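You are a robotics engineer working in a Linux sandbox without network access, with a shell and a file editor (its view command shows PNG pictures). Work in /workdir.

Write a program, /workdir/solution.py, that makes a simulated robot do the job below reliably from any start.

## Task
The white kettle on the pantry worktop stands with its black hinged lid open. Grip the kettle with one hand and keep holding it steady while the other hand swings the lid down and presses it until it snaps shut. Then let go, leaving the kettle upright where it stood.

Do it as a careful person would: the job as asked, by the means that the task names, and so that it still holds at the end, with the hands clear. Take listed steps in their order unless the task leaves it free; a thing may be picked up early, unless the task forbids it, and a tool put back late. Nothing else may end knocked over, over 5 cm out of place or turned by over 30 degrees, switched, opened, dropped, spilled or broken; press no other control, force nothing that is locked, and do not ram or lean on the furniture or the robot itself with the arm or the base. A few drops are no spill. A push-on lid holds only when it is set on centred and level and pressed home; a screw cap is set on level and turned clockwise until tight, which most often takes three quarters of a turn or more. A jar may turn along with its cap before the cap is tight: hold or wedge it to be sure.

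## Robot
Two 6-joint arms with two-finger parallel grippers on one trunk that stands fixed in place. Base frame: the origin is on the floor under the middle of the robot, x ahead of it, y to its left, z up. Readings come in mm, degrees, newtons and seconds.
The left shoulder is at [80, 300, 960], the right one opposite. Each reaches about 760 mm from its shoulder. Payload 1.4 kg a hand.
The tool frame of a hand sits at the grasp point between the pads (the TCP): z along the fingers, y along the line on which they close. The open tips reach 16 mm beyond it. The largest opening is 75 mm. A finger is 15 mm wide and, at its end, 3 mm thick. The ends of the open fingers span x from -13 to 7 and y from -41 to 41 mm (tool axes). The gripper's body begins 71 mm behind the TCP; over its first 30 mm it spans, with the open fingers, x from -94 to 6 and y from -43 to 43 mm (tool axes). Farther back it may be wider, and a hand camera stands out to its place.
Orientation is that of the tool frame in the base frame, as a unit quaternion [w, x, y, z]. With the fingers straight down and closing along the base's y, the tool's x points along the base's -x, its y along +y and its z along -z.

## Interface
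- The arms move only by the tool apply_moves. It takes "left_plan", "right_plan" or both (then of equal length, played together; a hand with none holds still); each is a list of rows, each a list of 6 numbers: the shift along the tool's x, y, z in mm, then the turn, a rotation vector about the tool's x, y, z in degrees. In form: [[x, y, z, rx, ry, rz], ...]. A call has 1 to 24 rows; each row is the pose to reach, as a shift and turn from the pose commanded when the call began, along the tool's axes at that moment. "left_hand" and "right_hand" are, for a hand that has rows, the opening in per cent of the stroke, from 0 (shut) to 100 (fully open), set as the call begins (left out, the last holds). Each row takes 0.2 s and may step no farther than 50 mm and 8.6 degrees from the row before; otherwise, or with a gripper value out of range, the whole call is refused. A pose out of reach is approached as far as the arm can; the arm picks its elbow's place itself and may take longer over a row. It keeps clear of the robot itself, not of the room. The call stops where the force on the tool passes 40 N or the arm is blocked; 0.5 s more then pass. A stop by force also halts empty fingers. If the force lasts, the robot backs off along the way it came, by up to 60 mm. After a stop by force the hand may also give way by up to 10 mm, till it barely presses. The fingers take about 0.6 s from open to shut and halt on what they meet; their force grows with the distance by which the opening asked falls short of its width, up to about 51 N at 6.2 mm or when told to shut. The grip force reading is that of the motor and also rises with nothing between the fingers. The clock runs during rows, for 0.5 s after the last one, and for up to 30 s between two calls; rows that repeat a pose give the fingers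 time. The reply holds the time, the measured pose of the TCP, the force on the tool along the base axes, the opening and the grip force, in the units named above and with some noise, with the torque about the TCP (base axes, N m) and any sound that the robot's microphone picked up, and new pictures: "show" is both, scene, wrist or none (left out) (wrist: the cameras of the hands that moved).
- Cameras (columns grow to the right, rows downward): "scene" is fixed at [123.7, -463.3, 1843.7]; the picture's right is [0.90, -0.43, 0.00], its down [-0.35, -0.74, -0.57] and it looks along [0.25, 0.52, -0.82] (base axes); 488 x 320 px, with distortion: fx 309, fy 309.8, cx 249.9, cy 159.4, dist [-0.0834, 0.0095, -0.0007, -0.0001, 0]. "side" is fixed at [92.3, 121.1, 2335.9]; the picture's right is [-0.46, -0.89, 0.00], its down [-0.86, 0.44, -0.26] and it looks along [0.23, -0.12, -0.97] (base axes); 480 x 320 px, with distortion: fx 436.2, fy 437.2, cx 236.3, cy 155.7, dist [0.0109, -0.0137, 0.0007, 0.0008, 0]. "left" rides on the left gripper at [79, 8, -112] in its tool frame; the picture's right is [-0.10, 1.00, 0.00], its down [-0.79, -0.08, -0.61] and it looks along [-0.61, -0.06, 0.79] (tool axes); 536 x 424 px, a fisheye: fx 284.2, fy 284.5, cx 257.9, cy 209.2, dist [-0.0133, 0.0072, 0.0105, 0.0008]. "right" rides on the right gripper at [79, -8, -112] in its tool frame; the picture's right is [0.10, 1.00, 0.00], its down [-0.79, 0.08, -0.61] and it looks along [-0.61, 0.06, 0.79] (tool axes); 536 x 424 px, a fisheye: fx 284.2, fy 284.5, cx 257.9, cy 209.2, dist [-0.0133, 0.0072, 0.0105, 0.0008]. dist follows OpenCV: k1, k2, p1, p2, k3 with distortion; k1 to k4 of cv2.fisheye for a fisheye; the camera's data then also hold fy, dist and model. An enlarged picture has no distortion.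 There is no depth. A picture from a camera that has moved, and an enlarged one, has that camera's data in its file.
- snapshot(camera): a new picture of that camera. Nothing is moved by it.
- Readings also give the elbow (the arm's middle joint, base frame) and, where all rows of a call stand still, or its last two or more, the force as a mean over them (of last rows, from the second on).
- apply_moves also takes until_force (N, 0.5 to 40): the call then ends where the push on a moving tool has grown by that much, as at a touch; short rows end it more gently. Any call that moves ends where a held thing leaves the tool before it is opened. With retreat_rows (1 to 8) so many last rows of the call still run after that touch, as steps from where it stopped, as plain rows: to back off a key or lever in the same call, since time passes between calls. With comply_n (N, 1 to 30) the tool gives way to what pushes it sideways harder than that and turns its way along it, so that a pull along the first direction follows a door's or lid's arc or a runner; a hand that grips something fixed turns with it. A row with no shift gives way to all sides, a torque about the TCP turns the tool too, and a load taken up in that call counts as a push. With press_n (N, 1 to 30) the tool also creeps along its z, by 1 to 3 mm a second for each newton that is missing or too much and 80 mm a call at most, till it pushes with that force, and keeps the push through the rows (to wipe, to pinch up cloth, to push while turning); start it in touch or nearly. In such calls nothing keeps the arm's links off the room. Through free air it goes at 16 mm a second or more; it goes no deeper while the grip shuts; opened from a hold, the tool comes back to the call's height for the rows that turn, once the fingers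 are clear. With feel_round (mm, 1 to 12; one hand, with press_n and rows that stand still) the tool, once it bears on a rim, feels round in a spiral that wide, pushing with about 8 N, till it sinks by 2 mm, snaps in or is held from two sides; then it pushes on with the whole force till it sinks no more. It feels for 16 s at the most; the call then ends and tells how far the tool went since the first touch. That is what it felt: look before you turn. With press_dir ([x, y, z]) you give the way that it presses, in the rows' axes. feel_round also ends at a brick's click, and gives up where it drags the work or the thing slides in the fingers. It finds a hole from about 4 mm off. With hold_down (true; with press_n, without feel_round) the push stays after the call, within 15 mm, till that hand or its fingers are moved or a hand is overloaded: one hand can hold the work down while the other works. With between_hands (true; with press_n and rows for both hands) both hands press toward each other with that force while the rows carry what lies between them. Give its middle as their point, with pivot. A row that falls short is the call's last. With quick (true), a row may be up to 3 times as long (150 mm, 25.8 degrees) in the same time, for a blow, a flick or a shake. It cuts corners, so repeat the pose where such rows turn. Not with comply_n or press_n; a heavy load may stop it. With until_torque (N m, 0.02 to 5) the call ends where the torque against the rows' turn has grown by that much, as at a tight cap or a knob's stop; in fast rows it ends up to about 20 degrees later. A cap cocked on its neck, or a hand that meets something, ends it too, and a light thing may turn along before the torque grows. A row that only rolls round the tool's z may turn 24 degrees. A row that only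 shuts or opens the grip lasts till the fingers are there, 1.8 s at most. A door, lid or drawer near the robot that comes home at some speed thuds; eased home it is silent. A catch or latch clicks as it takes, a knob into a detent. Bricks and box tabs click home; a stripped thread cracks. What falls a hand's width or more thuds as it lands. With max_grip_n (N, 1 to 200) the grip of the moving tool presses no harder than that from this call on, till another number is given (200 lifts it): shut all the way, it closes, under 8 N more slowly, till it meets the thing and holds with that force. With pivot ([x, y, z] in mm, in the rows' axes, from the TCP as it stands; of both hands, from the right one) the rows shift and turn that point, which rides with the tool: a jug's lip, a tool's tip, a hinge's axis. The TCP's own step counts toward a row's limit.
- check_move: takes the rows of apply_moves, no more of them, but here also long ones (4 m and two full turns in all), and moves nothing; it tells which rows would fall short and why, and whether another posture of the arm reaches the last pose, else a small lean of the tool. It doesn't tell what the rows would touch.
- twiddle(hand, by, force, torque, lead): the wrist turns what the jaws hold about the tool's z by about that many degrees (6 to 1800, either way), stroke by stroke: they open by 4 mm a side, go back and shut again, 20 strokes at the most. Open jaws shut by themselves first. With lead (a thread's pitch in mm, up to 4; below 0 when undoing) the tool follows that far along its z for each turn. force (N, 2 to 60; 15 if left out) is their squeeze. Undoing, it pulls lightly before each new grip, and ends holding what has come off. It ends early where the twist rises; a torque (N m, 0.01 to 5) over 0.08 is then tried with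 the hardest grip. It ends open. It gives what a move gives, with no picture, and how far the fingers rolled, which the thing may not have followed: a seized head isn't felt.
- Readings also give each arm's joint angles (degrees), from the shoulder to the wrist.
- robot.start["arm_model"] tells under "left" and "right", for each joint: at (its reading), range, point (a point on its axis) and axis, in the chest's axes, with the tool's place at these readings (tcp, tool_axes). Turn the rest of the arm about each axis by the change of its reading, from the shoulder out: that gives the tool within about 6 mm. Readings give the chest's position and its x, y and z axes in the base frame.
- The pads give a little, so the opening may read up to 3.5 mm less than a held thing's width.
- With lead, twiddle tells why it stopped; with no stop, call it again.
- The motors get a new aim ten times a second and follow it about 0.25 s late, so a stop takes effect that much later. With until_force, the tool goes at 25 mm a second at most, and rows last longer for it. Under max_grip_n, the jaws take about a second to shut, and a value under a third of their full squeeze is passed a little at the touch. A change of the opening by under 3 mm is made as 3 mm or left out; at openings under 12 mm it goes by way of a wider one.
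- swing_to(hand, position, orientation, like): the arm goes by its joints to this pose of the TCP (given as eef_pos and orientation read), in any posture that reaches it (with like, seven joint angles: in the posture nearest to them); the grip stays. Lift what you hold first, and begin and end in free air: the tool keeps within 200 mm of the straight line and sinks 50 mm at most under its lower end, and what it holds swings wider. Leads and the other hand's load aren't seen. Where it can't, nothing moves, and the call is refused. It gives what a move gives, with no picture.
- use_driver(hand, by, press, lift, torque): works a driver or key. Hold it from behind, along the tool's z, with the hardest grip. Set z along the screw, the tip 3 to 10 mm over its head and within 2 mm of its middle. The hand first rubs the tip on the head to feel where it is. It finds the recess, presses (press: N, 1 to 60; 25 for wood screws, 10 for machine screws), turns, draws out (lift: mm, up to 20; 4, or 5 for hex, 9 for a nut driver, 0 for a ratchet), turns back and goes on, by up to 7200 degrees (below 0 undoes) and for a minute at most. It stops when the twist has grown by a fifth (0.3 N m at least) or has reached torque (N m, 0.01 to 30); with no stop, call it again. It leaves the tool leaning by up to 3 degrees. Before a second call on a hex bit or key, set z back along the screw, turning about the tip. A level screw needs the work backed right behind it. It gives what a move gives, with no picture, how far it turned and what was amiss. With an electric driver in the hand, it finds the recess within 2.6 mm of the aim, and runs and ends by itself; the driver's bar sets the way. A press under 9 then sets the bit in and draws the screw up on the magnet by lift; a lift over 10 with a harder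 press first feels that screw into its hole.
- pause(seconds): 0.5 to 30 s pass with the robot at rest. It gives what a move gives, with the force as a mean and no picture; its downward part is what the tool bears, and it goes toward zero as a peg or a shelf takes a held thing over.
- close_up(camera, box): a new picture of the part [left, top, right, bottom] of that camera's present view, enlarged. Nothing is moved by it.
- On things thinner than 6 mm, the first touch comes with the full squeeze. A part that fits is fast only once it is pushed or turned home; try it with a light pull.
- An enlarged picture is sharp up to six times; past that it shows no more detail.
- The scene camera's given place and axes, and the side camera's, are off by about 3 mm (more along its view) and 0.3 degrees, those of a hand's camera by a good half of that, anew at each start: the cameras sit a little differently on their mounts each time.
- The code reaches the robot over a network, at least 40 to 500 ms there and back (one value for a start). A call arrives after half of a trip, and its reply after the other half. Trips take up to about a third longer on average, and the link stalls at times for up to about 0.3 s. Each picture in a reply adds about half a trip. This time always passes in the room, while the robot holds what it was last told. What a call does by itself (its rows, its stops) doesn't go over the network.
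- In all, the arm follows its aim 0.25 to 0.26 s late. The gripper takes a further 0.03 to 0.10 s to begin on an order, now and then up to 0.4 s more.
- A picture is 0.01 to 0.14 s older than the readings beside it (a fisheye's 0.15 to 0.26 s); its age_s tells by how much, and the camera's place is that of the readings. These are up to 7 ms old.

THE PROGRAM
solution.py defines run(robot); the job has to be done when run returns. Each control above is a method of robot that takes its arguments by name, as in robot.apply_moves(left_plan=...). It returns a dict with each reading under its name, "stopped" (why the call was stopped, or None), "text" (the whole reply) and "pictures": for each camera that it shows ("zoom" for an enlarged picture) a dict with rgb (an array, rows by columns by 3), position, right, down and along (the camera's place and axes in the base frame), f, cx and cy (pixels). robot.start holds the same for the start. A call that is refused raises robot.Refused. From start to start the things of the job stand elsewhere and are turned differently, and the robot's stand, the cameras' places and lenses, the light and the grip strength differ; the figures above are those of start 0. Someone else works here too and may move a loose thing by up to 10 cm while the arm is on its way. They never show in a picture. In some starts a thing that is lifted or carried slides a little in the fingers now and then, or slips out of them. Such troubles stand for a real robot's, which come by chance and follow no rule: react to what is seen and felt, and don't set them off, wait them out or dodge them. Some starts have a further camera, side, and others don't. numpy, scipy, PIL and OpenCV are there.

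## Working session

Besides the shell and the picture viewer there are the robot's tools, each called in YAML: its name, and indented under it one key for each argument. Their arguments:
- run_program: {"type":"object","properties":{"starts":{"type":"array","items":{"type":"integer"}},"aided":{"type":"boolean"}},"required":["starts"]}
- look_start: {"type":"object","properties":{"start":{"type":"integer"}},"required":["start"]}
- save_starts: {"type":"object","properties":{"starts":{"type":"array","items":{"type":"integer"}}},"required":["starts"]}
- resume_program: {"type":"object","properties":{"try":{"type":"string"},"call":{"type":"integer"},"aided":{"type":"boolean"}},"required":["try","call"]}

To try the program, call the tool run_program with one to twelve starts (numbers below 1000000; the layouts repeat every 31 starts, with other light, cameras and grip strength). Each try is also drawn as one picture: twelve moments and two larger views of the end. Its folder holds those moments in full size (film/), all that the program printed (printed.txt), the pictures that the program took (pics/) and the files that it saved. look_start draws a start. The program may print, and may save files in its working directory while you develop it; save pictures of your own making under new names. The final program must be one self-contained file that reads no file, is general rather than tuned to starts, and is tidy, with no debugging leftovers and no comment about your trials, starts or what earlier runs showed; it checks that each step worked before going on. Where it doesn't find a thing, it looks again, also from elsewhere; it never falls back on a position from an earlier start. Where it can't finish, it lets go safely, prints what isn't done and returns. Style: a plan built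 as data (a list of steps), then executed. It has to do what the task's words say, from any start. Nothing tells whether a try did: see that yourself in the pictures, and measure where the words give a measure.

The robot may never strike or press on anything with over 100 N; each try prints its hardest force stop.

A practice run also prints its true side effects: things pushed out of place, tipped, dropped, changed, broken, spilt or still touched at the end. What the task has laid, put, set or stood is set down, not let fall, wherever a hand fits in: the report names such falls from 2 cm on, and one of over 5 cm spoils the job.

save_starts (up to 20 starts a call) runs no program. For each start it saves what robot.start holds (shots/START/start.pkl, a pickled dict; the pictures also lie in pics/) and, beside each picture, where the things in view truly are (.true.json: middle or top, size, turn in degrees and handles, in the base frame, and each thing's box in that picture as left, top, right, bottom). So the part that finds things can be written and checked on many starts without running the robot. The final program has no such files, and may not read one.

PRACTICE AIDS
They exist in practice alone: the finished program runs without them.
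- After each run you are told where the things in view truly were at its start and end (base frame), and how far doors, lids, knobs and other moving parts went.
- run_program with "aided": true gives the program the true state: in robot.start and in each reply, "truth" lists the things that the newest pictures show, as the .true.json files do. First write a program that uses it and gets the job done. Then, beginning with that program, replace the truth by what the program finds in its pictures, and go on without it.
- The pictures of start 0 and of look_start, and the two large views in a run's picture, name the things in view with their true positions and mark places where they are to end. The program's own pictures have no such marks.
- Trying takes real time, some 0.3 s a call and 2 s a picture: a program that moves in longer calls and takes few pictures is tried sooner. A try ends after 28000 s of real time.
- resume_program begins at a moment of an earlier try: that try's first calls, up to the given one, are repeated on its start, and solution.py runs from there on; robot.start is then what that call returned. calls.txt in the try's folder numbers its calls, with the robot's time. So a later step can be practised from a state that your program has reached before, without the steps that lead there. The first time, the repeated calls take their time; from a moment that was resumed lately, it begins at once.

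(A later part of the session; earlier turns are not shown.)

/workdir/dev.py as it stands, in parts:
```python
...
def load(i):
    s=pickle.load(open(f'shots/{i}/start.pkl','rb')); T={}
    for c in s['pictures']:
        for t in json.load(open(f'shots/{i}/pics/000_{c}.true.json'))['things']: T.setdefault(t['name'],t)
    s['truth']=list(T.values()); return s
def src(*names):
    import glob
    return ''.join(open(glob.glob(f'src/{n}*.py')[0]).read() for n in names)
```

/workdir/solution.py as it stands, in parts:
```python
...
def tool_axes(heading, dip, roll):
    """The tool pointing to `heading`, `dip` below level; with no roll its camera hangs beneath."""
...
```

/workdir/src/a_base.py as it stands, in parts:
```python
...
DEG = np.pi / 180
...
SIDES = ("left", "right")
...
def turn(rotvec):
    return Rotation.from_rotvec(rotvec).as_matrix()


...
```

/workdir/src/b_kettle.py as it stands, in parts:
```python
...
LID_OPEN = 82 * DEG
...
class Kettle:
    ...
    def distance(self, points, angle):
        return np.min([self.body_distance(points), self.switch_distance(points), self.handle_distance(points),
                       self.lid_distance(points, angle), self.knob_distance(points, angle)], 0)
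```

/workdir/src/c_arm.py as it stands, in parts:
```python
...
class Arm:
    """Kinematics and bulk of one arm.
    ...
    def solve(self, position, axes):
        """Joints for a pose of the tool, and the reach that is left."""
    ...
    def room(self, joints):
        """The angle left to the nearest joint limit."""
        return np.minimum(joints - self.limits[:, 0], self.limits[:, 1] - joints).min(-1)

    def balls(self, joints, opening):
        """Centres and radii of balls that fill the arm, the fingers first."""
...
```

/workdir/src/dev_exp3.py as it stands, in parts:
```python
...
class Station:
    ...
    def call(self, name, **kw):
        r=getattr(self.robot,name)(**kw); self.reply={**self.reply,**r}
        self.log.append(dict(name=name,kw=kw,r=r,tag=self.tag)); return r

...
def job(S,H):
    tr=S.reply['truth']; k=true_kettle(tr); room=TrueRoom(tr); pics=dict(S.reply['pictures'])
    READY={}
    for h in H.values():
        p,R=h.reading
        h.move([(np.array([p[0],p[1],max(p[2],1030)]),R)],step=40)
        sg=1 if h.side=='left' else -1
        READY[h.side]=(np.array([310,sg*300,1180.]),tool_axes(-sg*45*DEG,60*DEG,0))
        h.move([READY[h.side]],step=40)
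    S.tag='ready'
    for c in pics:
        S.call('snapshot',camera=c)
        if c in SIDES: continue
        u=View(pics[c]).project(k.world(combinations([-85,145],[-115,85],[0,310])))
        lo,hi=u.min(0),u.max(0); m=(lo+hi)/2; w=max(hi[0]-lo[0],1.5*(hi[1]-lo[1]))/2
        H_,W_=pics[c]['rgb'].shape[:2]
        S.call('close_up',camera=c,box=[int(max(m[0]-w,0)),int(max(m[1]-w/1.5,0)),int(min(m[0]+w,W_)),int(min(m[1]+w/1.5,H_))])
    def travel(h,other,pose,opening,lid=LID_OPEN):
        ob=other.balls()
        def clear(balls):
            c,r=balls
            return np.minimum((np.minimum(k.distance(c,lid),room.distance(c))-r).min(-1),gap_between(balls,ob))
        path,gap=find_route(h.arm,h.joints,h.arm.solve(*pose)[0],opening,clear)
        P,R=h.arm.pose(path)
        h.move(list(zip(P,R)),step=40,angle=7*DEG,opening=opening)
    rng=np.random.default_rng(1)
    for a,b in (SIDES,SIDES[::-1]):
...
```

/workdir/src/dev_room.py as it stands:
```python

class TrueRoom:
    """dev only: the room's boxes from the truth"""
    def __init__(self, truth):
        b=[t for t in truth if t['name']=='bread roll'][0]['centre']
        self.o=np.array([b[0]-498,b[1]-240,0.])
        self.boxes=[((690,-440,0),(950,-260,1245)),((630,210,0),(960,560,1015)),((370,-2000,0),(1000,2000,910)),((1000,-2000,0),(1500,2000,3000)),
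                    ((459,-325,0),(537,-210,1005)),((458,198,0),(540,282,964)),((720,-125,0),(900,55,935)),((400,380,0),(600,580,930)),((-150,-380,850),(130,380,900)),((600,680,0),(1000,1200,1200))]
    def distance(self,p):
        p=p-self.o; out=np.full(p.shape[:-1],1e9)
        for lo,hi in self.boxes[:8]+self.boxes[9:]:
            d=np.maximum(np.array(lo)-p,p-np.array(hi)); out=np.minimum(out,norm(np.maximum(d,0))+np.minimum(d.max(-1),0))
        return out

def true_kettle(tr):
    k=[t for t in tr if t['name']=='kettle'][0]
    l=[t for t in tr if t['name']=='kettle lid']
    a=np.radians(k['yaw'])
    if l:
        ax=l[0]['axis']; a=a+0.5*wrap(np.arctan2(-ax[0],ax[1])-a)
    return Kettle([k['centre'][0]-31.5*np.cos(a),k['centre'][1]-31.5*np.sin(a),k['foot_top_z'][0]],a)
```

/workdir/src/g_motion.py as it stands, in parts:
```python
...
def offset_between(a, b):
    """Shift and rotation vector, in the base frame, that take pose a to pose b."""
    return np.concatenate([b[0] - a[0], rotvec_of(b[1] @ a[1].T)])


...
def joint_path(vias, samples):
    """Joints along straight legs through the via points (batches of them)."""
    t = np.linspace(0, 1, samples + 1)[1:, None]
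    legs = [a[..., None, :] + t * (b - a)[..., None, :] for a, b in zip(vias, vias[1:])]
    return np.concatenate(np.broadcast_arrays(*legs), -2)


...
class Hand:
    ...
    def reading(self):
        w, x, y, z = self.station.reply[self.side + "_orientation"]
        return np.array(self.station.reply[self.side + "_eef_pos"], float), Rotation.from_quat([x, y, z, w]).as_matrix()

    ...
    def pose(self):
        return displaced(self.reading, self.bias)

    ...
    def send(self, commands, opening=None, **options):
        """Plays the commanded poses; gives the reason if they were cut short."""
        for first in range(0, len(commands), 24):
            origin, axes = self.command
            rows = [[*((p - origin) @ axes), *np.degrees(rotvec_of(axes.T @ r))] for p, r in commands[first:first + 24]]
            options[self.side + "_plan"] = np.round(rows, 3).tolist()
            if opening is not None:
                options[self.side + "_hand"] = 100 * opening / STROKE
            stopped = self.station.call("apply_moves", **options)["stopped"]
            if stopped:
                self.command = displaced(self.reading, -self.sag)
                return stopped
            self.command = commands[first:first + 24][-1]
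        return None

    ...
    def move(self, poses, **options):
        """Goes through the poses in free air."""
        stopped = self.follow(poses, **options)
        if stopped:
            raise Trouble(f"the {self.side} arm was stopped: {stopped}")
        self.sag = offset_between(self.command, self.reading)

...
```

```bash
cd /workdir; cat > t9.py <<'EOF'
from dev import *
import sys
exec(src('a_','b_','c_','d_','e_','f_','g_','dev_room','dev_vis'))
for n in (0,5,12,20):
    D=pickle.load(open(f'runs/010_start{n}/log.pkl','rb')); k=true_kettle(D['start']['truth']); room=TrueRoom(D['start']['truth']); arms={s:Arm(s,D['start']) for s in SIDES}
    cmd={s:rd(D['start'],s) for s in SIDES}; print('start',n)
    for i,e in enumerate(D['log']):
        if e['name']=='apply_moves':
            s='left' if 'left_plan' in e['kw'] else 'right'; rows=np.array(e['kw'][s+'_plan']); p,R=cmd[s]
            P=p+rows[:,:3]@R.T; RR=R@turn(rows[:,3:]*DEG); cmd[s]=(P[-1],RR[-1])
            j,re=arms[s].solve(P,RR); C,r=arms[s].balls(j,75)
            print('  ',i,s,len(rows),'kettle',round((k.distance(C,LID_OPEN)-r).min()),'room',round((room.distance(C)-r).min()),'limit',round(arms[s].room(j).min()/DEG),'reach',round(re.min()),'end',P[-1].round(),'off',offset_between(cmd[s],rd(e['r'],s))[:3].round(),e['r']['stopped'] or '', 'q',(j[-1]/DEG).round())
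        elif 'truth' in e['r'] and e['name']=='snapshot':
            print('  ',i,[(t['name'],t['centre']) for t in e['r']['truth'] if t['name'] in('kettle','bread roll')])
EOF
python3 t9.py
```

```text
start 0
   0 left 4 kettle 157 room 33 limit 1 reach 105 end [ 306.  303. 1030.] off [-2. -1. -0.]  q [  0.  85.  75. 101.   0.   0.]
   1 left 11 kettle 164 room 129 limit -19 reach 27 end [ 312.  300. 1180.] off [  -5.    2. -136.]  q [  8.  87.  37. 120. -24.  49.]
   2 right 4 kettle 183 room 34 limit 1 reach 105 end [ 304. -300. 1030.] off [-2. -0.  0.]  q [ -0.  85.  75. 101.   0.   1.]
   3 right 11 kettle 200 room 111 limit -19 reach 27 end [ 312. -300. 1180.] off [  -8.   -1. -142.]  q [ -8.  87.  37. 121.  24. -49.]
   4 [('kettle', [481.0, 19.0, 1008.0]), ('bread roll', [498.0, 290.0, 933.0])]
   6 [('kettle', [481.0, 19.0, 1008.0]), ('bread roll', [498.0, 290.0, 933.0])]
   7 [('kettle', [481.0, 19.0, 1008.0]), ('bread roll', [498.0, 290.0, 933.0])]
   8 [('kettle', [481.0, 19.0, 1008.0]), ('bread roll', [498.0, 290.0, 933.0])]
   10 left 21 kettle 82 room 141 limit -71 reach -39 end [ 494.  184. 1183.] off [  -4.  138. -218.]  q [   6.   36.    0.  172.  -70. -148.]
   12 [('kettle', [481.0, 19.0, 1008.0]), ('bread roll', [499.0, 290.0, 933.0])]
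   13 left 24 kettle 39 room 152 limit -61 reach -37 end [ 311. -157. 1263.] off [ 256.  318. -251.]  q [-66.  84.  65.  19.  18. -14.]
   14 left 6 kettle 151 room 240 limit 66 reach 85 end [ 332. -209. 1263.] off [ 231.  338. -302.]  q [-64.  76.  71.  -8.  20. -46.]
   16 [('kettle', [481.0, 19.0, 1008.0]), ('bread roll', [528.0, 267.0, 933.0])]
   17 left 24 kettle 169 room 266 limit -58 reach -346 end [ 114. -198. 1453.] off [ 247.  243. -300.]  q [-98.  52.   0. 160.  59. -79.]
   18 left 4 kettle 229 room 277 limit -73 reach -389 end [  90. -219. 1470.] off [ 239.  248. -314.]  q [-100.   47.    0.  174.   57.  -82.]
   20 [('kettle', [465.0, 15.0, 1008.0]), ('bread roll', [528.0, 267.0, 933.0])]
   21 left 24 kettle 219 room 274 limit -106 reach -403 end [ 193.  -11. 1570.] off [ 172.   26. -362.]  q [ -91.   69.    0.  172.   67. -119.]
   22 left 11 kettle 236 room 275 limit -62 reach -306 end [  71.   52. 1494.] off [ 294.  -36. -286.]  q [-125.   82.    0.  143.   76. -102.]
   23 right 24 kettle 150 room 166 limit -38 reach -14 end [ 457. -202. 1241.] off [  26. -121. -222.]  q [  -4.   58.    0.  133.   55. -156.]
   24 right 4 kettle 120 room 122 limit -58 reach -59 end [ 501. -177. 1249.] off [ -10. -147. -235.]  q [ -4.  48.   0. 145.  66. 175.]
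   26 [('kettle', [465.0, 15.0, 1008.0]), ('bread roll', [528.0, 267.0, 933.0])]
   27 right 24 kettle 92 room 138 limit -61 reach -49 end [ 286.   19. 1173.] off [ 167. -164.  -71.]  q [ 50. 116. 109.  11.  19. -30.]
   28 right 8 kettle 69 room 181 limit 45 reach 182 end [ 301.  145. 1218.] off [ 196. -198. -180.]  q [ 56.  90.  99. -29.  16.   9.]
   30 [('kettle', [485.0, 45.0, 1008.0]), ('bread roll', [528.0, 267.0, 933.0])]
   31 right 21 kettle 92 room 192 limit 28 reach 189 end [ 134.   39. 1219.] off [ 210. -112. -144.]  q [ 59. 117. 132. -46.  27.  59.]
   33 [('kettle', [485.0, 45.0, 1008.0]), ('bread roll', [528.0, 267.0, 933.0])]
   34 right 21 kettle 171 room 254 limit -70 reach 93 end [ 100. -188. 1324.] off [278.  74. -89.]  q [ -51.  107.   70. -144.   45. -151.]
start 5
   0 left 4 kettle 110 room 60 limit 1 reach 105 end [ 306.  300. 1030.] off [-0. -0. -3.]  q [ -0.  85.  75. 101.   0.   0.]
   1 left 11 kettle 166 room 157 limit -20 reach 25 end [ 310.  300. 1183.] off [  -3.   -0. -137.]  q [  8.  86.  36. 122. -24.  49.]
   2 right 4 kettle 253 room 59 limit 1 reach 105 end [ 306. -299. 1030.] off [-2. -0. -2.]  q [ -0.  85.  75. 101.   1.  -0.]
   3 right 11 kettle 255 room 147 limit -20 reach 25 end [ 312. -300. 1182.] off [  -4.    1. -137.]  q [ -8.  86.  36. 121.  24. -49.]
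   4 [('kettle', [536.0, 65.0, 1008.0]), ('bread roll', [548.0, 290.0, 933.0])]
   6 [('kettle', [536.0, 65.0, 1008.0]), ('bread roll', [548.0, 290.0, 933.0])]
   7 [('kettle', [536.0, 65.0, 1008.0]), ('bread roll', [548.0, 290.0, 933.0])]
   8 [('kettle', [536.0, 65.0, 1008.0]), ('bread roll', [548.0, 290.0, 933.0])]
   10 left 21 kettle 73 room 139 limit -59 reach -99 end [ 559.  225. 1194.] off [ -54.  155. -223.]  q [  10.   37.    0.  159.  -67. -167.]
   12 [('kettle', [536.0, 65.0, 1008.0]), ('bread roll', [548.0, 290.0, 933.0])]
   13 left 24 kettle 47 room 149 limit -61 reach -96 end [ 393. -110. 1315.] off [ 189.  421. -282.]  q [-50.  62.   9.  62.  -1.  -5.]
   14 left 14 kettle 138 room 202 limit 31 reach 7 end [ 442. -219. 1255.] off [ 161.  499. -301.]  q [-55.  60.  54. -11.  15. -51.]
   16 [('kettle', [536.0, 65.0, 1008.0]), ('bread roll', [549.0, 290.0, 933.0])]
   17 left 21 kettle 153 room 217 limit -5 reach -82 end [ 211. -363. 1468.] off [ 140.  422. -489.]  q [ -80.   43.    0.   23.   24. -123.]
   19 [('kettle', [536.0, 65.0, 1008.0])]
   20 left 24 kettle 310 room 320 limit -2 reach -171 end [ 212. -272. 1567.] off [ 171.  310. -459.]  q [-83.  60.   0.  50.  41. -49.]
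   21 left 11 kettle 334 room 320 limit 10 reach -313 end [ 170. -122. 1669.] off [ 234.  160. -485.]  q [-83.  76.   0.  92.  31. -40.]
   22 right 24 kettle 164 room 172 limit -29 reach -25 end [ 494. -177. 1229.] off [  29. -139. -233.]  q [   1.   55.    0.  120.   56. -120.]
   23 right 4 kettle 125 room 147 limit -16 reach -38 end [ 536. -132. 1250.] off [  49. -175. -259.]  q [   5.   51.    0.  110.   60. -134.]
   25 [('kettle', [536.0, 65.0, 1008.0])]
   26 right 24 kettle 130 room 157 limit -19 reach -35 end [ 267.  128. 1248.] off [ 252.  -66. -223.]  q [ 59.  74.  31.  67.  18. -10.]
   27 right 11 kettle 182 room 313 limit 38 reach 21 end [ 278.  261. 1283.] off [ 294. -124. -302.]  q [69. 65. 39. 24. -9. 36.]
   29 [('kettle', [616.0, 177.0, 1008.0])]
   30 right 23 kettle 208 room 316 limit 38 reach 32 end [ 107.   44. 1293.] off [ 479.   81. -296.]  q [107. 115. 103. -14. -50. -37.]
   32 [('kettle', [623.0, 179.0, 1008.0])]
   33 right 24 kettle 361 room 316 limit -57 reach -155 end [ -74. -344. 1463.] off [ 646.  200. -305.]  q [-156.   58.    0. -131.  -16.  131.]
   34 right 4 kettle 470 room 342 limit -68 reach -241 end [-169. -381. 1476.] off [ 741.  235. -326.]  q [-159.   53.    0. -143.  -15.  125.]
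start 12
   0 left 4 kettle 136 room 32 limit -5 reach 112 end [ 271.  292. 1030.] off [ 15.   0. -31.]  q [ -1.  86.  77. 107.  -2.   1.]
   1 left 11 kettle 147 room 148 limit -43 reach -5 end [ 295.  300. 1211.] off [  -9.   -7. -209.]  q [  8.  70.   0. 145. -23.  49.]
   2 right 4 kettle 164 room 34 limit 1 reach 105 end [ 306. -300. 1030.] off [ 2.  0. -1.]  q [ -0.  85.  75. 101.   0.  -0.]
   3 right 11 kettle 170 room 107 limit -19 reach 27 end [ 308. -300. 1181.] off [   0.    0. -136.]  q [ -8.  87.  37. 121.  24. -49.]
   4 [('kettle', [471.0, 20.0, 1008.0]), ('bread roll', [498.0, 240.0, 933.0])]
   6 [('kettle', [471.0, 20.0, 1008.0]), ('bread roll', [498.0, 240.0, 933.0])]
   7 [('kettle', [471.0, 20.0, 1008.0]), ('bread roll', [498.0, 240.0, 933.0])]
   8 [('kettle', [471.0, 20.0, 1008.0]), ('bread roll', [498.0, 240.0, 933.0])]
   10 left 24 kettle 137 room 199 limit -100 reach -74 end [ 480.  254. 1269.] off [ -50.  118. -301.]  q [  17.   43.    0. -175.  -69. -140.]
   11 left 1 kettle 135 room 193 limit -95 reach -77 end [ 484.  252. 1273.] off [ -52.  120. -304.]  q [  17.   41.    0. -169.  -68. -129.]
   13 [('kettle', [471.0, 20.0, 1008.0]), ('bread roll', [498.0, 240.0, 933.0])]
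   14 left 24 kettle 101 room 209 limit -73 reach -73 end [ 369.  -42. 1337.] off [ 254.  162. -338.] stopped in row 24 (left hand): the arm was blocked (forearm on something outside); the commanded pose is now the measured one q [-49.  96.  69.  17.   1.   3.]
start 20
   0 left 4 kettle 209 room 34 limit 1 reach 106 end [ 305.  301. 1030.] off [ 1.  0. -3.]  q [ -0.  85.  75. 101.   0.   0.]
   1 left 11 kettle 220 room 130 limit -20 reach 25 end [ 309.  299. 1183.] off [  -2.    2. -139.]  q [  8.  87.  36. 122. -24.  49.]
   2 right 4 kettle 183 room 34 limit 1 reach 106 end [ 306. -300. 1030.] off [-1. -0. -2.]  q [ -0.  85.  75. 101.   0.  -0.]
   3 right 11 kettle 193 room 107 limit -19 reach 26 end [ 310. -300. 1182.] off [  -3.    0. -136.]  q [ -8.  87.  37. 121.  24. -49.]
   4 [('kettle', [555.0, -7.0, 1008.0]), ('bread roll', [498.0, 240.0, 933.0])]
   6 [('kettle', [555.0, -7.0, 1008.0]), ('bread roll', [498.0, 240.0, 933.0])]
   7 [('kettle', [555.0, -7.0, 1008.0]), ('bread roll', [498.0, 240.0, 933.0])]
   8 [('kettle', [555.0, -7.0, 1008.0]), ('bread roll', [498.0, 240.0, 933.0])]
   10 left 21 kettle 112 room 134 limit -57 reach -80 end [ 560.  194. 1203.] off [ -22.  180. -241.]  q [   7.   37.    0.  155.  -74. -165.]
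   12 [('kettle', [555.0, -7.0, 1008.0]), ('bread roll', [498.0, 240.0, 933.0])]
   13 left 24 kettle 78 room 154 limit -51 reach -76 end [ 406. -197. 1320.] off [ 174.  472. -323.]  q [-58.  50.   0.  56.  11.  -6.]
   14 left 11 kettle 180 room 240 limit 12 reach -34 end [ 379. -303. 1287.] off [ 194.  539. -354.]  q [-64.  39.   0.  34.  19. -43.]
   16 [('kettle', [555.0, -7.0, 1008.0]), ('bread roll', [495.0, 237.0, 933.0])]
   17 left 21 kettle 236 room 251 limit -34 reach -587 end [ 189. -459. 1542.] off [ 108.  480. -544.]  q [-89.  45.   0. 136.  51. -42.]
   19 [('kettle', [555.0, -7.0, 1008.0]), ('bread roll', [478.0, 219.0, 933.0])]
   20 left 24 kettle 248 room 268 limit -33 reach -582 end [ 218. -180. 1716.] off [ 161.  194. -619.]  q [-76.  72.   0. 100.  26. -56.]
   21 left 1 kettle 324 room 270 limit 7 reach -398 end [ 202. -180. 1724.] off [ 171.  193. -637.]  q [-78.  73.   0.  94.  26. -54.]
   22 right 24 kettle 121 room 110 limit -29 reach -46 end [ 539. -205. 1255.] off [  11. -162. -242.]  q [  -4.   52.    0.  118.   60. -144.]
   23 right 4 kettle 104 room 95 limit -38 reach -59 end [ 556. -189. 1260.] off [  -2. -176. -249.]  q [  -3.   50.    0.  118.   63. -156.]
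   25 [('kettle', [555.0, -7.0, 1008.0]), ('bread roll', [478.0, 219.0, 933.0])]
   26 right 21 kettle 107 room 103 limit -34 reach -112 end [ 464.  -58. 1347.] off [ 125. -225. -237.]  q [ 19.  61.   0. 112.  50. -93.]
   28 [('kettle', [555.0, -7.0, 1008.0]), ('bread roll', [478.0, 219.0, 933.0])]
   29 right 21 kettle 107 room 214 limit -10 reach -118 end [ 389.    7. 1350.] off [ 208. -282. -242.]  q [ 35.  65.   0. 111.  36. -99.]
   31 [('kettle', [555.0, -7.0, 1008.0]), ('bread roll', [478.0, 219.0, 933.0])]
   32 right 24 kettle 160 room 253 limit -23 reach -153 end [ 147.  -14. 1417.] off [ 449. -258. -311.]  q [ 85.  77.   0. 125. -14. -30.]
   33 right 2 kettle 347 room 274 limit -29 reach -172 end [ 102.  -18. 1422.] off [ 455. -241. -318.]  q [ 96.  77.   0. 131. -20. -18.]
```

```bash
cd /workdir
python3 - <<'EOF'
import pickle
D=pickle.load(open('runs/010_start5/log.pkl','rb'))
print(D['log'][1]['r']['text']); print(D['log'][1]['r'].keys())
from dev import *
exec(src('a_','b_','c_'))
for s in SIDES: print((Arm(s,D['start']).limits/DEG).round())
import glob
S=set()
for i in range(31):
    s=load(i)
    for x in SIDES:
        w,a,b,c=s[x+'_orientation']; p=np.array(s[x+'_eef_pos']); A=Arm(x,s)
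        j=A.solve(p,Rotation.from_quat([a,b,c,w]).as_matrix())[0]
        k=(x,tuple((p/25).round().astype(int)*25))
        if k not in S: S.add(k); print(i,x,p,(j/DEG).round(), [t['centre'] for t in s['truth'] if t['name']=='bread roll'])
EOF
```

```text
t: 2.3
left_eef_pos: [307.0, 300.0, 1046.4]
left_orientation: [0.035, 0.06, 0.998, -0.012]
left_ft_force: [-0.5, -1.4, -1.0]
left_ft_torque: [0.02, -0.03, 0.05]
left_opening: 75.0
left_finger_force: 0.1
left_joint angles: [0.1, 2.3, 0.0, 86.4, 87.3, 88.4, -6.7]
left_elbow: [91.0, 299.9, 1224.0]
left hand out of reach, approached as far as the arm can: row 2 (row 2: joint 4 at its end (1 is at the shoulder); short by 7.0 mm and 2.0 degrees)
right_eef_pos: [306.1, -299.0, 884.3]
right_orientation: [0.001, 0.0, 1.0, 0.006]
right_ft_force: [0.1, 0.7, -0.3]
right_ft_torque: [0.0, -0.01, 0.0]
right_opening: 75.0
right_finger_force: 0.1
right_joint angles: [-0.2, 8.0, 0.0, 118.3, 53.6, 89.3, -0.2]
right_elbow: [117.0, -300.1, 1221.2]
left joints allow a turn about the tool's z of: [110.0, -130.0]
chest position: [0.0, 0.2, 960.2]
chest axes: [[1.0, 0.0, 0.0], [0.0, 1.0, 0.0], [0.0, 0.0, 1.0]]
dict_keys(['stopped', 'text', 't', 'left_eef_pos', 'left_orientation', 'left_ft_force', 'left_ft_torque', 'left_opening', 'left_finger_force', 'left_joint angles', 'left_elbow', 'left hand out of reach, approached as far as the arm can', 'right_eef_pos', 'right_orientation', 'right_ft_force', 'right_ft_torque', 'right_opening', 'right_finger_force', 'right_joint angles', 'right_elbow', "left joints allow a turn about the tool's z of", 'chest position', 'chest axes', 'truth', 'pictures'])
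[[-173.  148.]
 [ -28.  178.]
 [ -12.  161.]
 [ -74.  102.]
 [ -88.   88.]
 [-118.  118.]]
[[-148.  173.]
 [ -28.  178.]
 [ -12.  161.]
 [ -74.  102.]
 [ -88.   88.]
 [-118.  118.]]
0 left [306.2 302.7 884.2] [  0.  82. 105.  67.   0.   0.] [[498.0, 290.0, 933.0]]
0 right [ 304.5 -299.8  884.1] [ -0.  82. 105.  68.   0.   1.] [[498.0, 290.0, 933.0]]
2 left [ 302.5  298.1 1032.6] [ -0.  85.  74. 102.  -0.   0.] [[448.0, 290.0, 933.0]]
2 right [ 238.3 -460.4 1034.2] [-36.  89.  77. 101.   0. -36.] [[448.0, 290.0, 933.0]]
3 left [302.7 301.5 889.3] [  0.  82. 104.  69.   0.   0.] [[498.0, 240.0, 933.0]]
4 left [397.5 300.4 885.8] [ 0. 63. 79. 74. -0.  0.] [[598.0, 240.0, 933.0]]
4 right [ 396.2 -299.8  884.7] [ 0. 63. 80. 74. -0. -0.] [[598.0, 240.0, 933.0]]
8 right [ 236.3 -463.3 1034.4] [-36.  89.  77. 101.  -1. -36.] [[448.0, 190.0, 933.0]]
12 left [270.6 292.4 874.8] [ -1.  81. 107.  71.  -2.   1.] [[498.0, 240.0, 933.0]]
17 right [ 237.  -461.8 1034.3] [-36.  89.  77. 101.  -0. -36.] [[448.0, 240.0, 933.0]]
29 left [ 292.   377.5 1033.8] [ 15.  86.  74. 101.   0.  16.] [[448.0, 290.0, 933.0]]
29 right [ 238.1 -464.8 1035. ] [-36.  89.  77. 101.  -0. -37.] [[448.0, 290.0, 933.0]]
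```

```bash
cd /workdir; cat > t9.py <<'EOF'
from dev import *
import sys
exec(src('a_','b_','c_','d_','e_','f_','g_','dev_room','dev_vis'))
for n in (0,5):
    D=pickle.load(open(f'runs/010_start{n}/log.pkl','rb')); arms={s:Arm(s,D['start']) for s in SIDES}
    cmd={s:rd(D['start'],s) for s in SIDES}; print('start',n)
    for i,e in enumerate(D['log']):
        if e['name']=='apply_moves':
            s='left' if 'left_plan' in e['kw'] else 'right'; rows=np.array(e['kw'][s+'_plan']); p,R=cmd[s]
            P=p+rows[:,:3]@R.T; RR=R@turn(rows[:,3:]*DEG); cmd[s]=(P[-1],RR[-1])
            msg=[(k,v) for k,v in e['r'].items() if 'reach' in k or 'short' in k]
            print('  ',i,s,len(rows),'off',offset_between(cmd[s],rd(e['r'],s))[:3].round(),msg, round(e['r']['t'],1))
            if msg: cmd[s]=rd(e['r'],s)
EOF
python3 t9.py | cut -c1-260
```

```text
start 0
   0 left 4 off [-2. -1. -0.] [] 1.5
   1 left 11 off [  -5.    2. -136.] [('left hand out of reach, approached as far as the arm can', 'row 2 (row 2: joint 4 at its end (1 is at the shoulder); short by 9.0 mm and 2.0 degrees)')] 2.8
   2 right 4 off [-2. -0.  0.] [] 4.5
   3 right 11 off [  -8.   -1. -142.] [('right hand out of reach, approached as far as the arm can', 'row 2 (row 2: joint 4 at its end (1 is at the shoulder); short by 15.0 mm and 5.0 degrees)')] 5.8
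   10 left 21 off [-10.  -7.  15.] [('left hand out of reach, approached as far as the arm can', 'row 19 (row 19: joint 6 at its end (1 is at the shoulder); short by 4.0 mm and 4.0 degrees)')] 15.3
   13 left 24 off [-76. 203.  43.] [('left hand out of reach, approached as far as the arm can', 'row 8 (row 8: joint 4 at its end (1 is at the shoulder); short by 27.0 mm and 4.0 degrees)')] 20.4
   14 left 6 off [ 3. -1. -3.] [] 22.5
   17 left 24 off [ 2. -3. -2.] [] 30.8
   18 left 4 off [ 2. -4. -1.] [] 32.5
   21 left 24 off [-143.    7. -124.] [('left hand out of reach, approached as far as the arm can', 'row 4 (row 4: joint 4 at its end (1 is at the shoulder); short by 22.0 mm and 3.0 degrees)')] 36.8
   22 left 11 off [  44.  -46. -143.] [('left hand out of reach, approached as far as the arm can', 'row 1 (row 1: joint 4 at its end (1 is at the shoulder); short by 14.0 mm and 4.0 degrees)')] 37.8
   23 right 24 off [-3.  2.  9.] [] 45.0
   24 right 4 off [-42.  11.  20.] [('right hand out of reach, approached as far as the arm can', 'row 1 (row 1: joint 6 at its end (1 is at the shoulder); short by 4.0 mm and 1.0 degrees)')] 46.1
   27 right 24 off [ -26. -108.  174.] [('right hand out of reach, approached as far as the arm can', 'row 10 (row 10: the arm would meet the other arm; short by 37.0 mm and 4.0 degrees)')] 51.5
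   28 right 8 off [-2. -2. 20.] [] 54.0
   31 right 21 off [ 28. -10. -16.] [] 61.6
   34 right 21 off [ 127.  -42. -100.] [('right hand out of reach, approached as far as the arm can', 'row 16 (row 16: joint 4 at its end (1 is at the shoulder); short by 15.0 mm and 3.0 degrees)')] 68.3
start 5
   0 left 4 off [-0. -0. -3.] [] 1.4
   1 left 11 off [  -3.   -0. -137.] [('left hand out of reach, approached as far as the arm can', 'row 2 (row 2: joint 4 at its end (1 is at the shoulder); short by 7.0 mm and 2.0 degrees)')] 2.3
   2 right 4 off [-2. -0. -2.] [] 3.7
   3 right 11 off [  -4.    1. -137.] [('right hand out of reach, approached as far as the arm can', 'row 2 (row 2: joint 4 at its end (1 is at the shoulder); short by 9.0 mm and 2.0 degrees)')] 4.6
   10 left 21 off [-25. -14.  18.] [('left hand out of reach, approached as far as the arm can', 'row 19 (row 19: joint 6 at its end (1 is at the shoulder); short by 9.0 mm and 5.0 degrees)')] 10.9
   13 left 24 off [-115.  272.   33.] [('left hand out of reach, approached as far as the arm can', 'row 8 (row 8: joint 4 at its end (1 is at the shoulder); short by 10.0 mm and 2.0 degrees)')] 15.0
   14 left 14 off [ 6. -5. 52.] [] 18.4
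   17 left 21 off [ 2.  0. -3.] [] 24.9
   20 left 24 off [ 4.  2. -3.] [] 32.0
   21 left 11 off [  21.  -15. -113.] [('left hand out of reach, approached as far as the arm can', 'row 7 (row 7: joint 4 at its end (1 is at the shoulder); short by 11.0 mm and 1.0 degrees)')] 34.3
   22 right 24 off [-2.  2.  7.] [] 41.0
   23 right 4 off [-3.  1. 10.] [] 42.4
   26 right 24 off [-24.  -1.  31.] [] 49.5
   27 right 11 off [-68. -23.  -2.] [('right hand out of reach, approached as far as the arm can', 'row 8 (row 8: the arm is stretched; short by 9.0 mm and 3.0 degrees)')] 51.6
   30 right 23 off [ 204.   85. -159.] [('right hand out of reach, approached as far as the arm can', 'row 3 (row 3: the arm would meet the other arm; short by 4.0 mm and 1.0 degrees)')] 54.6
   33 right 24 off [  77.   74. -133.] [('right hand out of reach, approached as far as the arm can', "row 17 (row 17: the arm can't take that pose from this posture; short by 6.0 mm and 1.0 degrees)")] 60.2
   34 right 4 off [ 63.  24. -83.] [('right hand out of reach, approached as far as the arm can', "row 1 (row 1: the arm can't take that pose from this posture; short by 24.0 mm and 2.0 degrees)")] 61.3
```

```bash
cd /workdir
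python3 - <<'EOF'
s=open('src/g_motion.py').read()
old=s[s.index('            stopped = self.station.call("apply_moves", **options)["stopped"]'):s.index('            self.command = commands[first:first + 24][-1]')]
new='''            reply = self.station.call("apply_moves", **options)
            stopped = reply["stopped"] or next((f"{key}: {reply[key]}" for key in reply if "out of reach" in key), None)
            if stopped:
                self.command, self.sag = self.reading, np.zeros(6)
                return stopped
'''
s=s.replace(old,new)
open('src/g_motion.py','w').write(s)
s=open('src/dev_exp3.py').read()
s=s.replace("""        h.move([(np.array([p[0],p[1],max(p[2],1030)]),R)],step=40)
""","""        if p[2]<990: h.move([(np.array([p[0],p[1],1000]),R)],step=40)
""").replace("tool_axes(-sg*45*DEG,60*DEG,0))\n        h.move([READY[h.side]],step=40)","tool_axes(-sg*35*DEG,42*DEG,0))\n        h.move(list(zip(*h.arm.pose(joint_path([h.joints,h.arm.solve(*READY[h.side])[0]],8)))),step=40)")
s=s.replace("        P,R=h.arm.pose(path)\n","        P,R=h.arm.pose(path)\n        if gap<40: print('skip',gap); return\n")
open('src/dev_exp3.py','w').write(s)
EOF
cat src/{a_,b_,c_,d_,e_,f_,g_}*.py src/dev_room.py src/dev_exp3.py > solution.py; python3 -c "import solution"; rm -rf runs/010_*
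```

```text
(no output)
```

run_program:
  starts: [0,5,12,20]
  aided: true

```text
start 0: the program ran to its end; ended at 83 s after 33 calls; force stops 0; side effects: none; picture: runs/011_start0/film.png
truly, at the start (base frame, mm): kettle middle [481.0, 19.0, 1008.0], turned 0.0 degrees; kettle lid middle [503.0, 20.0, 1166.0], turned to 81.9 degrees (shut 0.0, open 82.0); bread roll middle [498.0, 290.0, 933.0]; teaspoon middle [478.0, -380.0, 917.0], turned 10.0 degrees; mug middle [498.0, -210.0, 957.0], turned -72.0 degrees; side plate middle [498.0, 530.0, 920.0], turned 0.0 degrees; kettle switch middle [505.0, -78.0, 932.0], turned to -0.0 degrees (shut 0.0, open 14.0); coffee machine switch middle [693.0, -348.0, 928.0], turned to -7.0 degrees (shut -7.0, open 7.0); pantry unit cupboard door middle [427.0, -128.0, 515.0], turned to 0.0 degrees (shut 0.0, open 94.0); snack cupboard second door middle [407.0, 430.0, 480.0], turned to 0.0 degrees (shut 0.0, open 92.0)
truly, at the end (base frame, mm): kettle middle [481.0, 19.0, 1008.0], turned 0.0 degrees; kettle lid middle [503.0, 20.0, 1166.0], turned to 81.9 degrees (shut 0.0, open 82.0); bread roll middle [498.0, 290.0, 933.0]; mug middle [498.0, -210.0, 957.0], turned -72.0 degrees; teaspoon middle [478.0, -380.0, 917.0], turned 10.0 degrees; kettle switch middle [505.0, -78.0, 932.0], turned to -0.0 degrees (shut 0.0, open 14.0); side plate middle [498.0, 530.0, 920.0], turned 0.0 degrees; sandwich press switch middle [647.0, 290.0, 938.0], turned to -7.0 degrees (shut -7.0, open 7.0)
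truly, parts that move: kettle lid turns from 0 (shut) to 82 (open) degrees: 81.9 at the start, 81.9 to 81.9 on the way, 81.9 at the end; kettle switch turns from 0 (shut) to 14 (open) degrees: -0 at the start, -0 to -0 on the way, -0 at the end; coffee machine switch turns from -7 (shut) to 7 (open) degrees: -7 at the start, -7 to -7 on the way, -7 at the end; pantry unit cupboard door turns from 0 (shut) to 94 (open) degrees: 0 at the start, 0 to 0 on the way, 0 at the end; snack cupboard second door turns from 0 (shut) to 92 (open) degrees: 0 at the start, 0 to 0 on the way, 0 at the end; sandwich press switch turns from -7 (shut) to 7 (open) degrees: -7 at the start, -7 to -7 on the way, -7 at the end; sandwich press plate turns from 0 (shut) to 100 (open) degrees: -0 at the start, -0 to -0 on the way, -0 at the end; coffee machine lid turns from 0 (shut) to 100 (open) degrees: -0 at the start, -0 to -0 on the way, -0 at the end

start 5: the program ran to its end; ended at 67 s after 32 calls; force stops 0; side effects: none; picture: runs/011_start5/film.png
truly, at the start (base frame, mm): kettle middle [536.0, 65.0, 1008.0], turned -153.0 degrees; kettle lid middle [517.0, 55.0, 1166.0], turned to 81.9 degrees (shut 0.0, open 82.0); kettle switch middle [471.0, 140.0, 932.0], turned to -0.0 degrees (shut 0.0, open 14.0); bread roll middle [548.0, 290.0, 933.0]; teaspoon middle [528.0, -380.0, 917.0], turned 10.0 degrees; mug middle [548.0, -210.0, 957.0], turned -72.0 degrees; side plate middle [548.0, 530.0, 920.0], turned 0.0 degrees; sandwich press switch middle [697.0, 290.0, 938.0], turned to -7.0 degrees (shut -7.0, open 7.0); pantry unit cupboard door middle [477.0, -128.0, 515.0], turned to 0.0 degrees (shut 0.0, open 94.0)
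truly, at the end (base frame, mm): kettle middle [536.0, 65.0, 1008.0], turned -153.0 degrees; kettle lid middle [517.0, 55.0, 1166.0], turned to 81.9 degrees (shut 0.0, open 82.0); kettle switch middle [471.0, 140.0, 932.0], turned to -0.0 degrees (shut 0.0, open 14.0); bread roll middle [548.0, 290.0, 933.0]; mug middle [548.0, -210.0, 957.0], turned -72.0 degrees; teaspoon middle [528.0, -380.0, 917.0], turned 10.0 degrees; side plate middle [548.0, 530.0, 920.0], turned 0.0 degrees
truly, parts that move: kettle lid turns from 0 (shut) to 82 (open) degrees: 81.9 at the start, 81.9 to 81.9 on the way, 81.9 at the end; kettle switch turns from 0 (shut) to 14 (open) degrees: -0 at the start, -0 to -0 on the way, -0 at the end; sandwich press switch turns from -7 (shut) to 7 (open) degrees: -7 at the start, -7 to -7 on the way, -7 at the end; pantry unit cupboard door turns from 0 (shut) to 94 (open) degrees: 0 at the start, 0 to 0 on the way, 0 at the end; sandwich press plate turns from 0 (shut) to 100 (open) degrees: -0 at the start, -0 to -0 on the way, -0 at the end; coffee machine switch turns from -7 (shut) to 7 (open) degrees: -7 at the start, -7 to -7 on the way, -7 at the end; coffee machine lid turns from 0 (shut) to 100 (open) degrees: -0 at the start, -0 to -0 on the way, -0 at the end

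start 12: the program ran to its end; ended at 5 s after 2 calls; force stops 0; side effects: none; picture: runs/011_start12/film.png
truly, at the start (base frame, mm): kettle middle [471.0, 20.0, 1008.0], turned -94.0 degrees; kettle lid middle [470.0, -2.0, 1166.0], turned to 81.9 degrees (shut 0.0, open 82.0); mug middle [498.0, -260.0, 957.0], turned -72.0 degrees; teaspoon middle [478.0, -430.0, 917.0], turned 10.0 degrees; bread roll middle [498.0, 240.0, 933.0]; side plate middle [498.0, 480.0, 920.0], turned 0.0 degrees; kettle switch middle [373.0, 2.0, 932.0], turned to -0.0 degrees (shut 0.0, open 14.0); sandwich press switch middle [647.0, 240.0, 938.0], turned to -7.0 degrees (shut -7.0, open 7.0); coffee machine switch middle [693.0, -398.0, 928.0], turned to -7.0 degrees (shut -7.0, open 7.0); pantry unit cupboard door middle [427.0, -178.0, 515.0], turned to 0.0 degrees (shut 0.0, open 94.0); snack cupboard second door middle [407.0, 380.0, 480.0], turned to 0.0 degrees (shut 0.0, open 92.0)
truly, at the end (base frame, mm): kettle middle [471.0, 20.0, 1008.0], turned -94.0 degrees; kettle lid middle [470.0, -2.0, 1166.0], turned to 81.9 degrees (shut 0.0, open 82.0); mug middle [498.0, -260.0, 957.0], turned -72.0 degrees; teaspoon middle [478.0, -430.0, 917.0], turned 10.0 degrees; bread roll middle [498.0, 240.0, 933.0]; kettle switch middle [373.0, 2.0, 932.0], turned to -0.0 degrees (shut 0.0, open 14.0); side plate middle [498.0, 480.0, 920.0], turned 0.0 degrees; sandwich press switch middle [647.0, 240.0, 938.0], turned to -7.0 degrees (shut -7.0, open 7.0); coffee machine switch middle [693.0, -398.0, 928.0], turned to -7.0 degrees (shut -7.0, open 7.0); pantry unit cupboard door middle [427.0, -178.0, 515.0], turned to 0.0 degrees (shut 0.0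, open 94.0)
truly, parts that move: kettle lid turns from 0 (shut) to 82 (open) degrees: 81.9 at the start, 81.9 to 81.9 on the way, 81.9 at the end; kettle switch turns from 0 (shut) to 14 (open) degrees: -0 at the start, -0 to -0 on the way, -0 at the end; sandwich press switch turns from -7 (shut) to 7 (open) degrees: -7 at the start, -7 to -7 on the way, -7 at the end; coffee machine switch turns from -7 (shut) to 7 (open) degrees: -7 at the start, -7 to -7 on the way, -7 at the end; pantry unit cupboard door turns from 0 (shut) to 94 (open) degrees: 0 at the start, 0 to 0 on the way, 0 at the end; snack cupboard second door turns from 0 (shut) to 92 (open) degrees: 0 at the start, 0 to 0 on the way, 0 at the end
Traceback (most recent call last):
  File "solution.py", line 887, in run
    try: job(S,H)
         ~~~^^^^^
  File "solution.py", line 900, in job
    h.move(list(zip(*h.arm.pose(joint_path([h.joints,h.arm.solve(*READY[h.side])[0]],8)))),step=40)
    ~~~~~~^^^^^^^^^^^^^^^^^^^^^^^^^^^^^^^^^^^^^^^^^^^^^^^^^^^^^^^^^^^^^^^^^^^^^^^^^^^^^^^^^^^^^^^^^
  File "solution.py", line 841, in move
    raise Trouble(f"the {self.side} arm was stopped: {stopped}")
<run_path>.Trouble: the left arm was stopped: left hand out of reach, approached as far as the arm can: row 15 (row 15: joint 4 at its end (1 is at the shoulder); short by 9.0 mm and 2.0 degrees)

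start 20: the program ran to its end; ended at 69 s after 32 calls; force stops 0; side effects: none; picture: runs/011_start20/film.png
truly, at the start (base frame, mm): kettle middle [555.0, -7.0, 1008.0], turned 85.0 degrees; kettle lid middle [557.0, 15.0, 1166.0], turned to 81.9 degrees (shut 0.0, open 82.0); mug middle [498.0, -260.0, 957.0], turned -72.0 degrees; bread roll middle [498.0, 240.0, 933.0]; teaspoon middle [478.0, -430.0, 917.0], turned 10.0 degrees; side plate middle [498.0, 480.0, 920.0], turned 0.0 degrees; sandwich press switch middle [647.0, 240.0, 938.0], turned to -7.0 degrees (shut -7.0, open 7.0); coffee machine switch middle [693.0, -398.0, 928.0], turned to -7.0 degrees (shut -7.0, open 7.0); pantry unit cupboard door middle [427.0, -178.0, 515.0], turned to 0.0 degrees (shut 0.0, open 94.0); snack cupboard second door middle [407.0, 380.0, 480.0], turned to 0.0 degrees (shut 0.0, open 92.0); mug middle [551.0, 670.0, 957.0], turned 0.0 degrees
truly, at the end (base frame, mm): kettle middle [555.0, -7.0, 1008.0], turned 85.0 degrees; kettle lid middle [557.0, 15.0, 1166.0], turned to 81.9 degrees (shut 0.0, open 82.0); mug middle [498.0, -260.0, 957.0], turned -72.0 degrees; bread roll middle [498.0, 240.0, 933.0]; teaspoon middle [478.0, -430.0, 917.0], turned 10.0 degrees; side plate middle [498.0, 480.0, 920.0], turned 0.0 degrees; sandwich press switch middle [647.0, 240.0, 938.0], turned to -7.0 degrees (shut -7.0, open 7.0)
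truly, parts that move: kettle lid turns from 0 (shut) to 82 (open) degrees: 81.9 at the start, 81.9 to 81.9 on the way, 81.9 at the end; sandwich press switch turns from -7 (shut) to 7 (open) degrees: -7 at the start, -7 to -7 on the way, -7 at the end; coffee machine switch turns from -7 (shut) to 7 (open) degrees: -7 at the start, -7 to -7 on the way, -7 at the end; pantry unit cupboard door turns from 0 (shut) to 94 (open) degrees: 0 at the start, 0 to 0 on the way, 0 at the end; snack cupboard second door turns from 0 (shut) to 92 (open) degrees: 0 at the start, 0 to 0 on the way, 0 at the end; kettle switch turns from 0 (shut) to 14 (open) degrees: -0 at the start, -0 to -0 on the way, -0 at the end; sandwich press plate turns from 0 (shut) to 100 (open) degrees: -0 at the start, -0 to -0 on the way, -0 at the end; coffee machine lid turns from 0 (shut) to 100 (open) degrees: -0 at the start, -0 to -0 on the way, -0 at the end
```

```bash
cd /workdir; python3 - <<'EOF'
from dev import *
exec(src('a_','b_','c_','d_','e_','f_','g_','dev_room','dev_vis'))
D=pickle.load(open('runs/011_start12/log.pkl','rb'))
print(D['start']['text'][:700])
A=Arm('left',D['start'])
for e in D['log']:
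    print(e['kw']['left_plan'][-1], len(e['kw']['left_plan'])); print(e['r']['text'][:520]); print((A.solve(*rd(e['r'],'left'))[0]/DEG).round())
print((A.solve(np.array([310,300,1180.]),tool_axes(-35*DEG,42*DEG,0))[0]/DEG).round())
for i in range(31):
    s=load(i); print(i,s['left_eef_pos'],s['right_eef_pos'],s['left_ft_force'])
EOF
```

```text
t: 0.0
left_eef_pos: [270.6, 292.4, 874.8]
left_orientation: [-0.071, 0.013, 0.997, -0.016]
left_ft_force: [-0.6, -0.1, -0.7]
left_ft_torque: [-0.06, 0.14, -0.02]
left_opening: 75.0
left_finger_force: 0.1
left_joint angles: [0.8, 9.4, 0.0, 121.2, 57.4, 88.1, -0.8]
left_elbow: [123.0, 299.1, 1220.0]
right_eef_pos: [305.6, -300.0, 884.6]
right_orientation: [0.001, -0.001, 1.0, 0.003]
right_ft_force: [-0.4, -0.1, 0.8]
right_ft_torque: [0.03, -0.02, 0.0]
right_opening: 75.0
right_finger_force: 0.0
right_joint angles: [-0.2, 7.9, 0.0, 118.4, 53.6, 89.6, -0.3]
right_elbow: [116.1, -300.1, 1220.9]
chest position: [-0.2, -0.0, 959.9]
chest axes: [[1.0, 0.0, 0.0], [0.0, 1.0, 0.0], [0.0, 0.0, 1.0]]
[17.682, -4.228, -123.873, 0.0, 0.0, 0.0] 4
t: 1.4
left_eef_pos: [277.8, 292.9, 992.8]
left_orientation: [-0.056, 0.014, 0.998, -0.017]
left_ft_force: [3.7, -0.2, -1.2]
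left_ft_torque: [0.02, -0.33, 0.02]
left_opening: 75.0
left_finger_force: 0.0
left_joint angles: [0.7, 3.5, 0.0, 99.5, 83.4, 88.1, -1.0]
left_elbow: [96.1, 300.0, 1223.1]
right_eef_pos: [305.6, -300.1, 884.6]
right_orientation: [0.001, 0.0, 1.0, 0.003]
right_ft_force: [-0.1, -0.3, 0.2]
right_ft_torque: [-0.02, -0.01, 0.03]
right_opening: 75.0
right_finger_force: 0.0
right_joint angles: [-0.2,
[-1. 86. 86. 97. -2.  1.]
[-5.225, 1.535, -190.004, 10.419, -52.192, 33.198] 16
t: 5.0
left_eef_pos: [309.9, 299.2, 1164.1]
left_orientation: [0.335, 0.242, 0.901, -0.131]
left_ft_force: [-0.3, -1.3, -3.9]
left_ft_torque: [0.05, -0.16, 0.02]
left_opening: 75.0
left_finger_force: 0.1
left_joint angles: [-14.8, -11.8, 0.0, 75.4, 86.8, 58.4, -36.4]
left_elbow: [26.8, 290.9, 1217.9]
left hand out of reach, approached as far as the arm can: row 15 (row 15: joint 4 at its end (1 is at the shoulder); short by 9.0 mm and 2.0 degrees)
right_eef_pos: [305.6, -300.1, 884.6]
right_orientation: [0.001, 0.0
[ 15. 102.  62. 101. -32.  36.]
[ 17. 105.  62.  98. -36.  41.]
0 [306.2, 302.7, 884.2] [304.5, -299.8, 884.1] [-0.5, 0.9, 0.5]
1 [305.7, 302.8, 884.5] [306.5, -300.3, 884.4] [-0.4, 0.6, -0.3]
2 [302.5, 298.1, 1032.6] [238.3, -460.4, 1034.2] [-0.2, 0.1, 0.3]
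3 [302.7, 301.5, 889.3] [308.1, -300.4, 884.6] [-0.2, -1.0, 0.0]
4 [397.5, 300.4, 885.8] [396.2, -299.8, 884.7] [0.2, 0.1, -0.2]
5 [306.3, 299.7, 885.3] [306.1, -298.9, 884.3] [-0.4, -0.5, 0.4]
6 [307.3, 302.0, 884.1] [308.2, -300.3, 883.6] [-0.3, 1.0, -0.7]
7 [306.3, 301.6, 885.4] [307.9, -302.3, 884.5] [0.0, 0.4, 0.6]
8 [306.0, 301.3, 1033.0] [236.3, -463.3, 1034.4] [0.6, -0.1, -0.4]
9 [306.5, 299.8, 1033.2] [236.5, -462.8, 1034.3] [-0.3, 0.5, -0.5]
10 [308.0, 298.2, 885.4] [306.3, -302.3, 884.7] [-0.6, 0.2, -0.4]
11 [306.0, 301.4, 884.1] [305.5, -300.4, 883.9] [-0.8, 0.8, 0.8]
12 [270.6, 292.4, 874.8] [305.6, -300.0, 884.6] [-0.6, -0.1, -0.7]
13 [306.0, 299.5, 885.5] [305.9, -301.2, 884.5] [-0.7, -0.8, 0.7]
14 [305.7, 300.7, 885.3] [306.8, -298.1, 884.6] [-0.7, -0.4, 0.6]
15 [306.4, 302.3, 884.3] [305.5, -302.1, 884.0] [-0.3, 0.1, -0.6]
16 [306.3, 300.1, 884.9] [307.6, -298.9, 884.5] [-0.5, -0.4, -0.3]
17 [306.6, 300.3, 1033.6] [237.0, -461.8, 1034.3] [0.0, -0.1, 0.5]
18 [398.2, 303.1, 885.3] [398.4, -298.5, 884.4] [-0.8, -0.6, -0.6]
19 [305.1, 298.5, 891.7] [307.7, -302.0, 885.1] [0.2, -1.1, 0.3]
20 [305.0, 301.1, 884.4] [305.5, -299.9, 884.2] [-0.3, -0.3, 0.1]
21 [306.0, 299.6, 885.5] [306.8, -298.5, 884.8] [-0.4, -0.6, -0.6]
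22 [307.7, 301.5, 885.4] [307.2, -300.0, 884.8] [0.0, -0.7, -0.3]
23 [306.5, 300.3, 884.4] [304.3, -302.8, 883.9] [-0.4, -0.9, -0.1]
24 [306.1, 301.9, 884.5] [306.1, -300.0, 884.3] [0.0, -1.3, -1.0]
25 [307.6, 299.6, 885.0] [306.0, -300.5, 884.3] [-0.4, 0.0, -0.1]
26 [305.8, 299.5, 884.6] [306.4, -301.6, 884.1] [-0.6, -0.3, 0.4]
27 [306.1, 300.2, 884.3] [303.8, -299.9, 884.3] [-0.4, 0.1, 0.3]
28 [399.1, 303.4, 884.7] [396.5, -299.8, 884.3] [0.8, -0.3, -0.5]
29 [292.0, 377.5, 1033.8] [238.1, -464.8, 1035.0] [0.6, 0.0, 0.1]
30 [306.5, 299.5, 885.4] [306.7, -301.9, 884.7] [-1.0, 0.2, 0.1]
```

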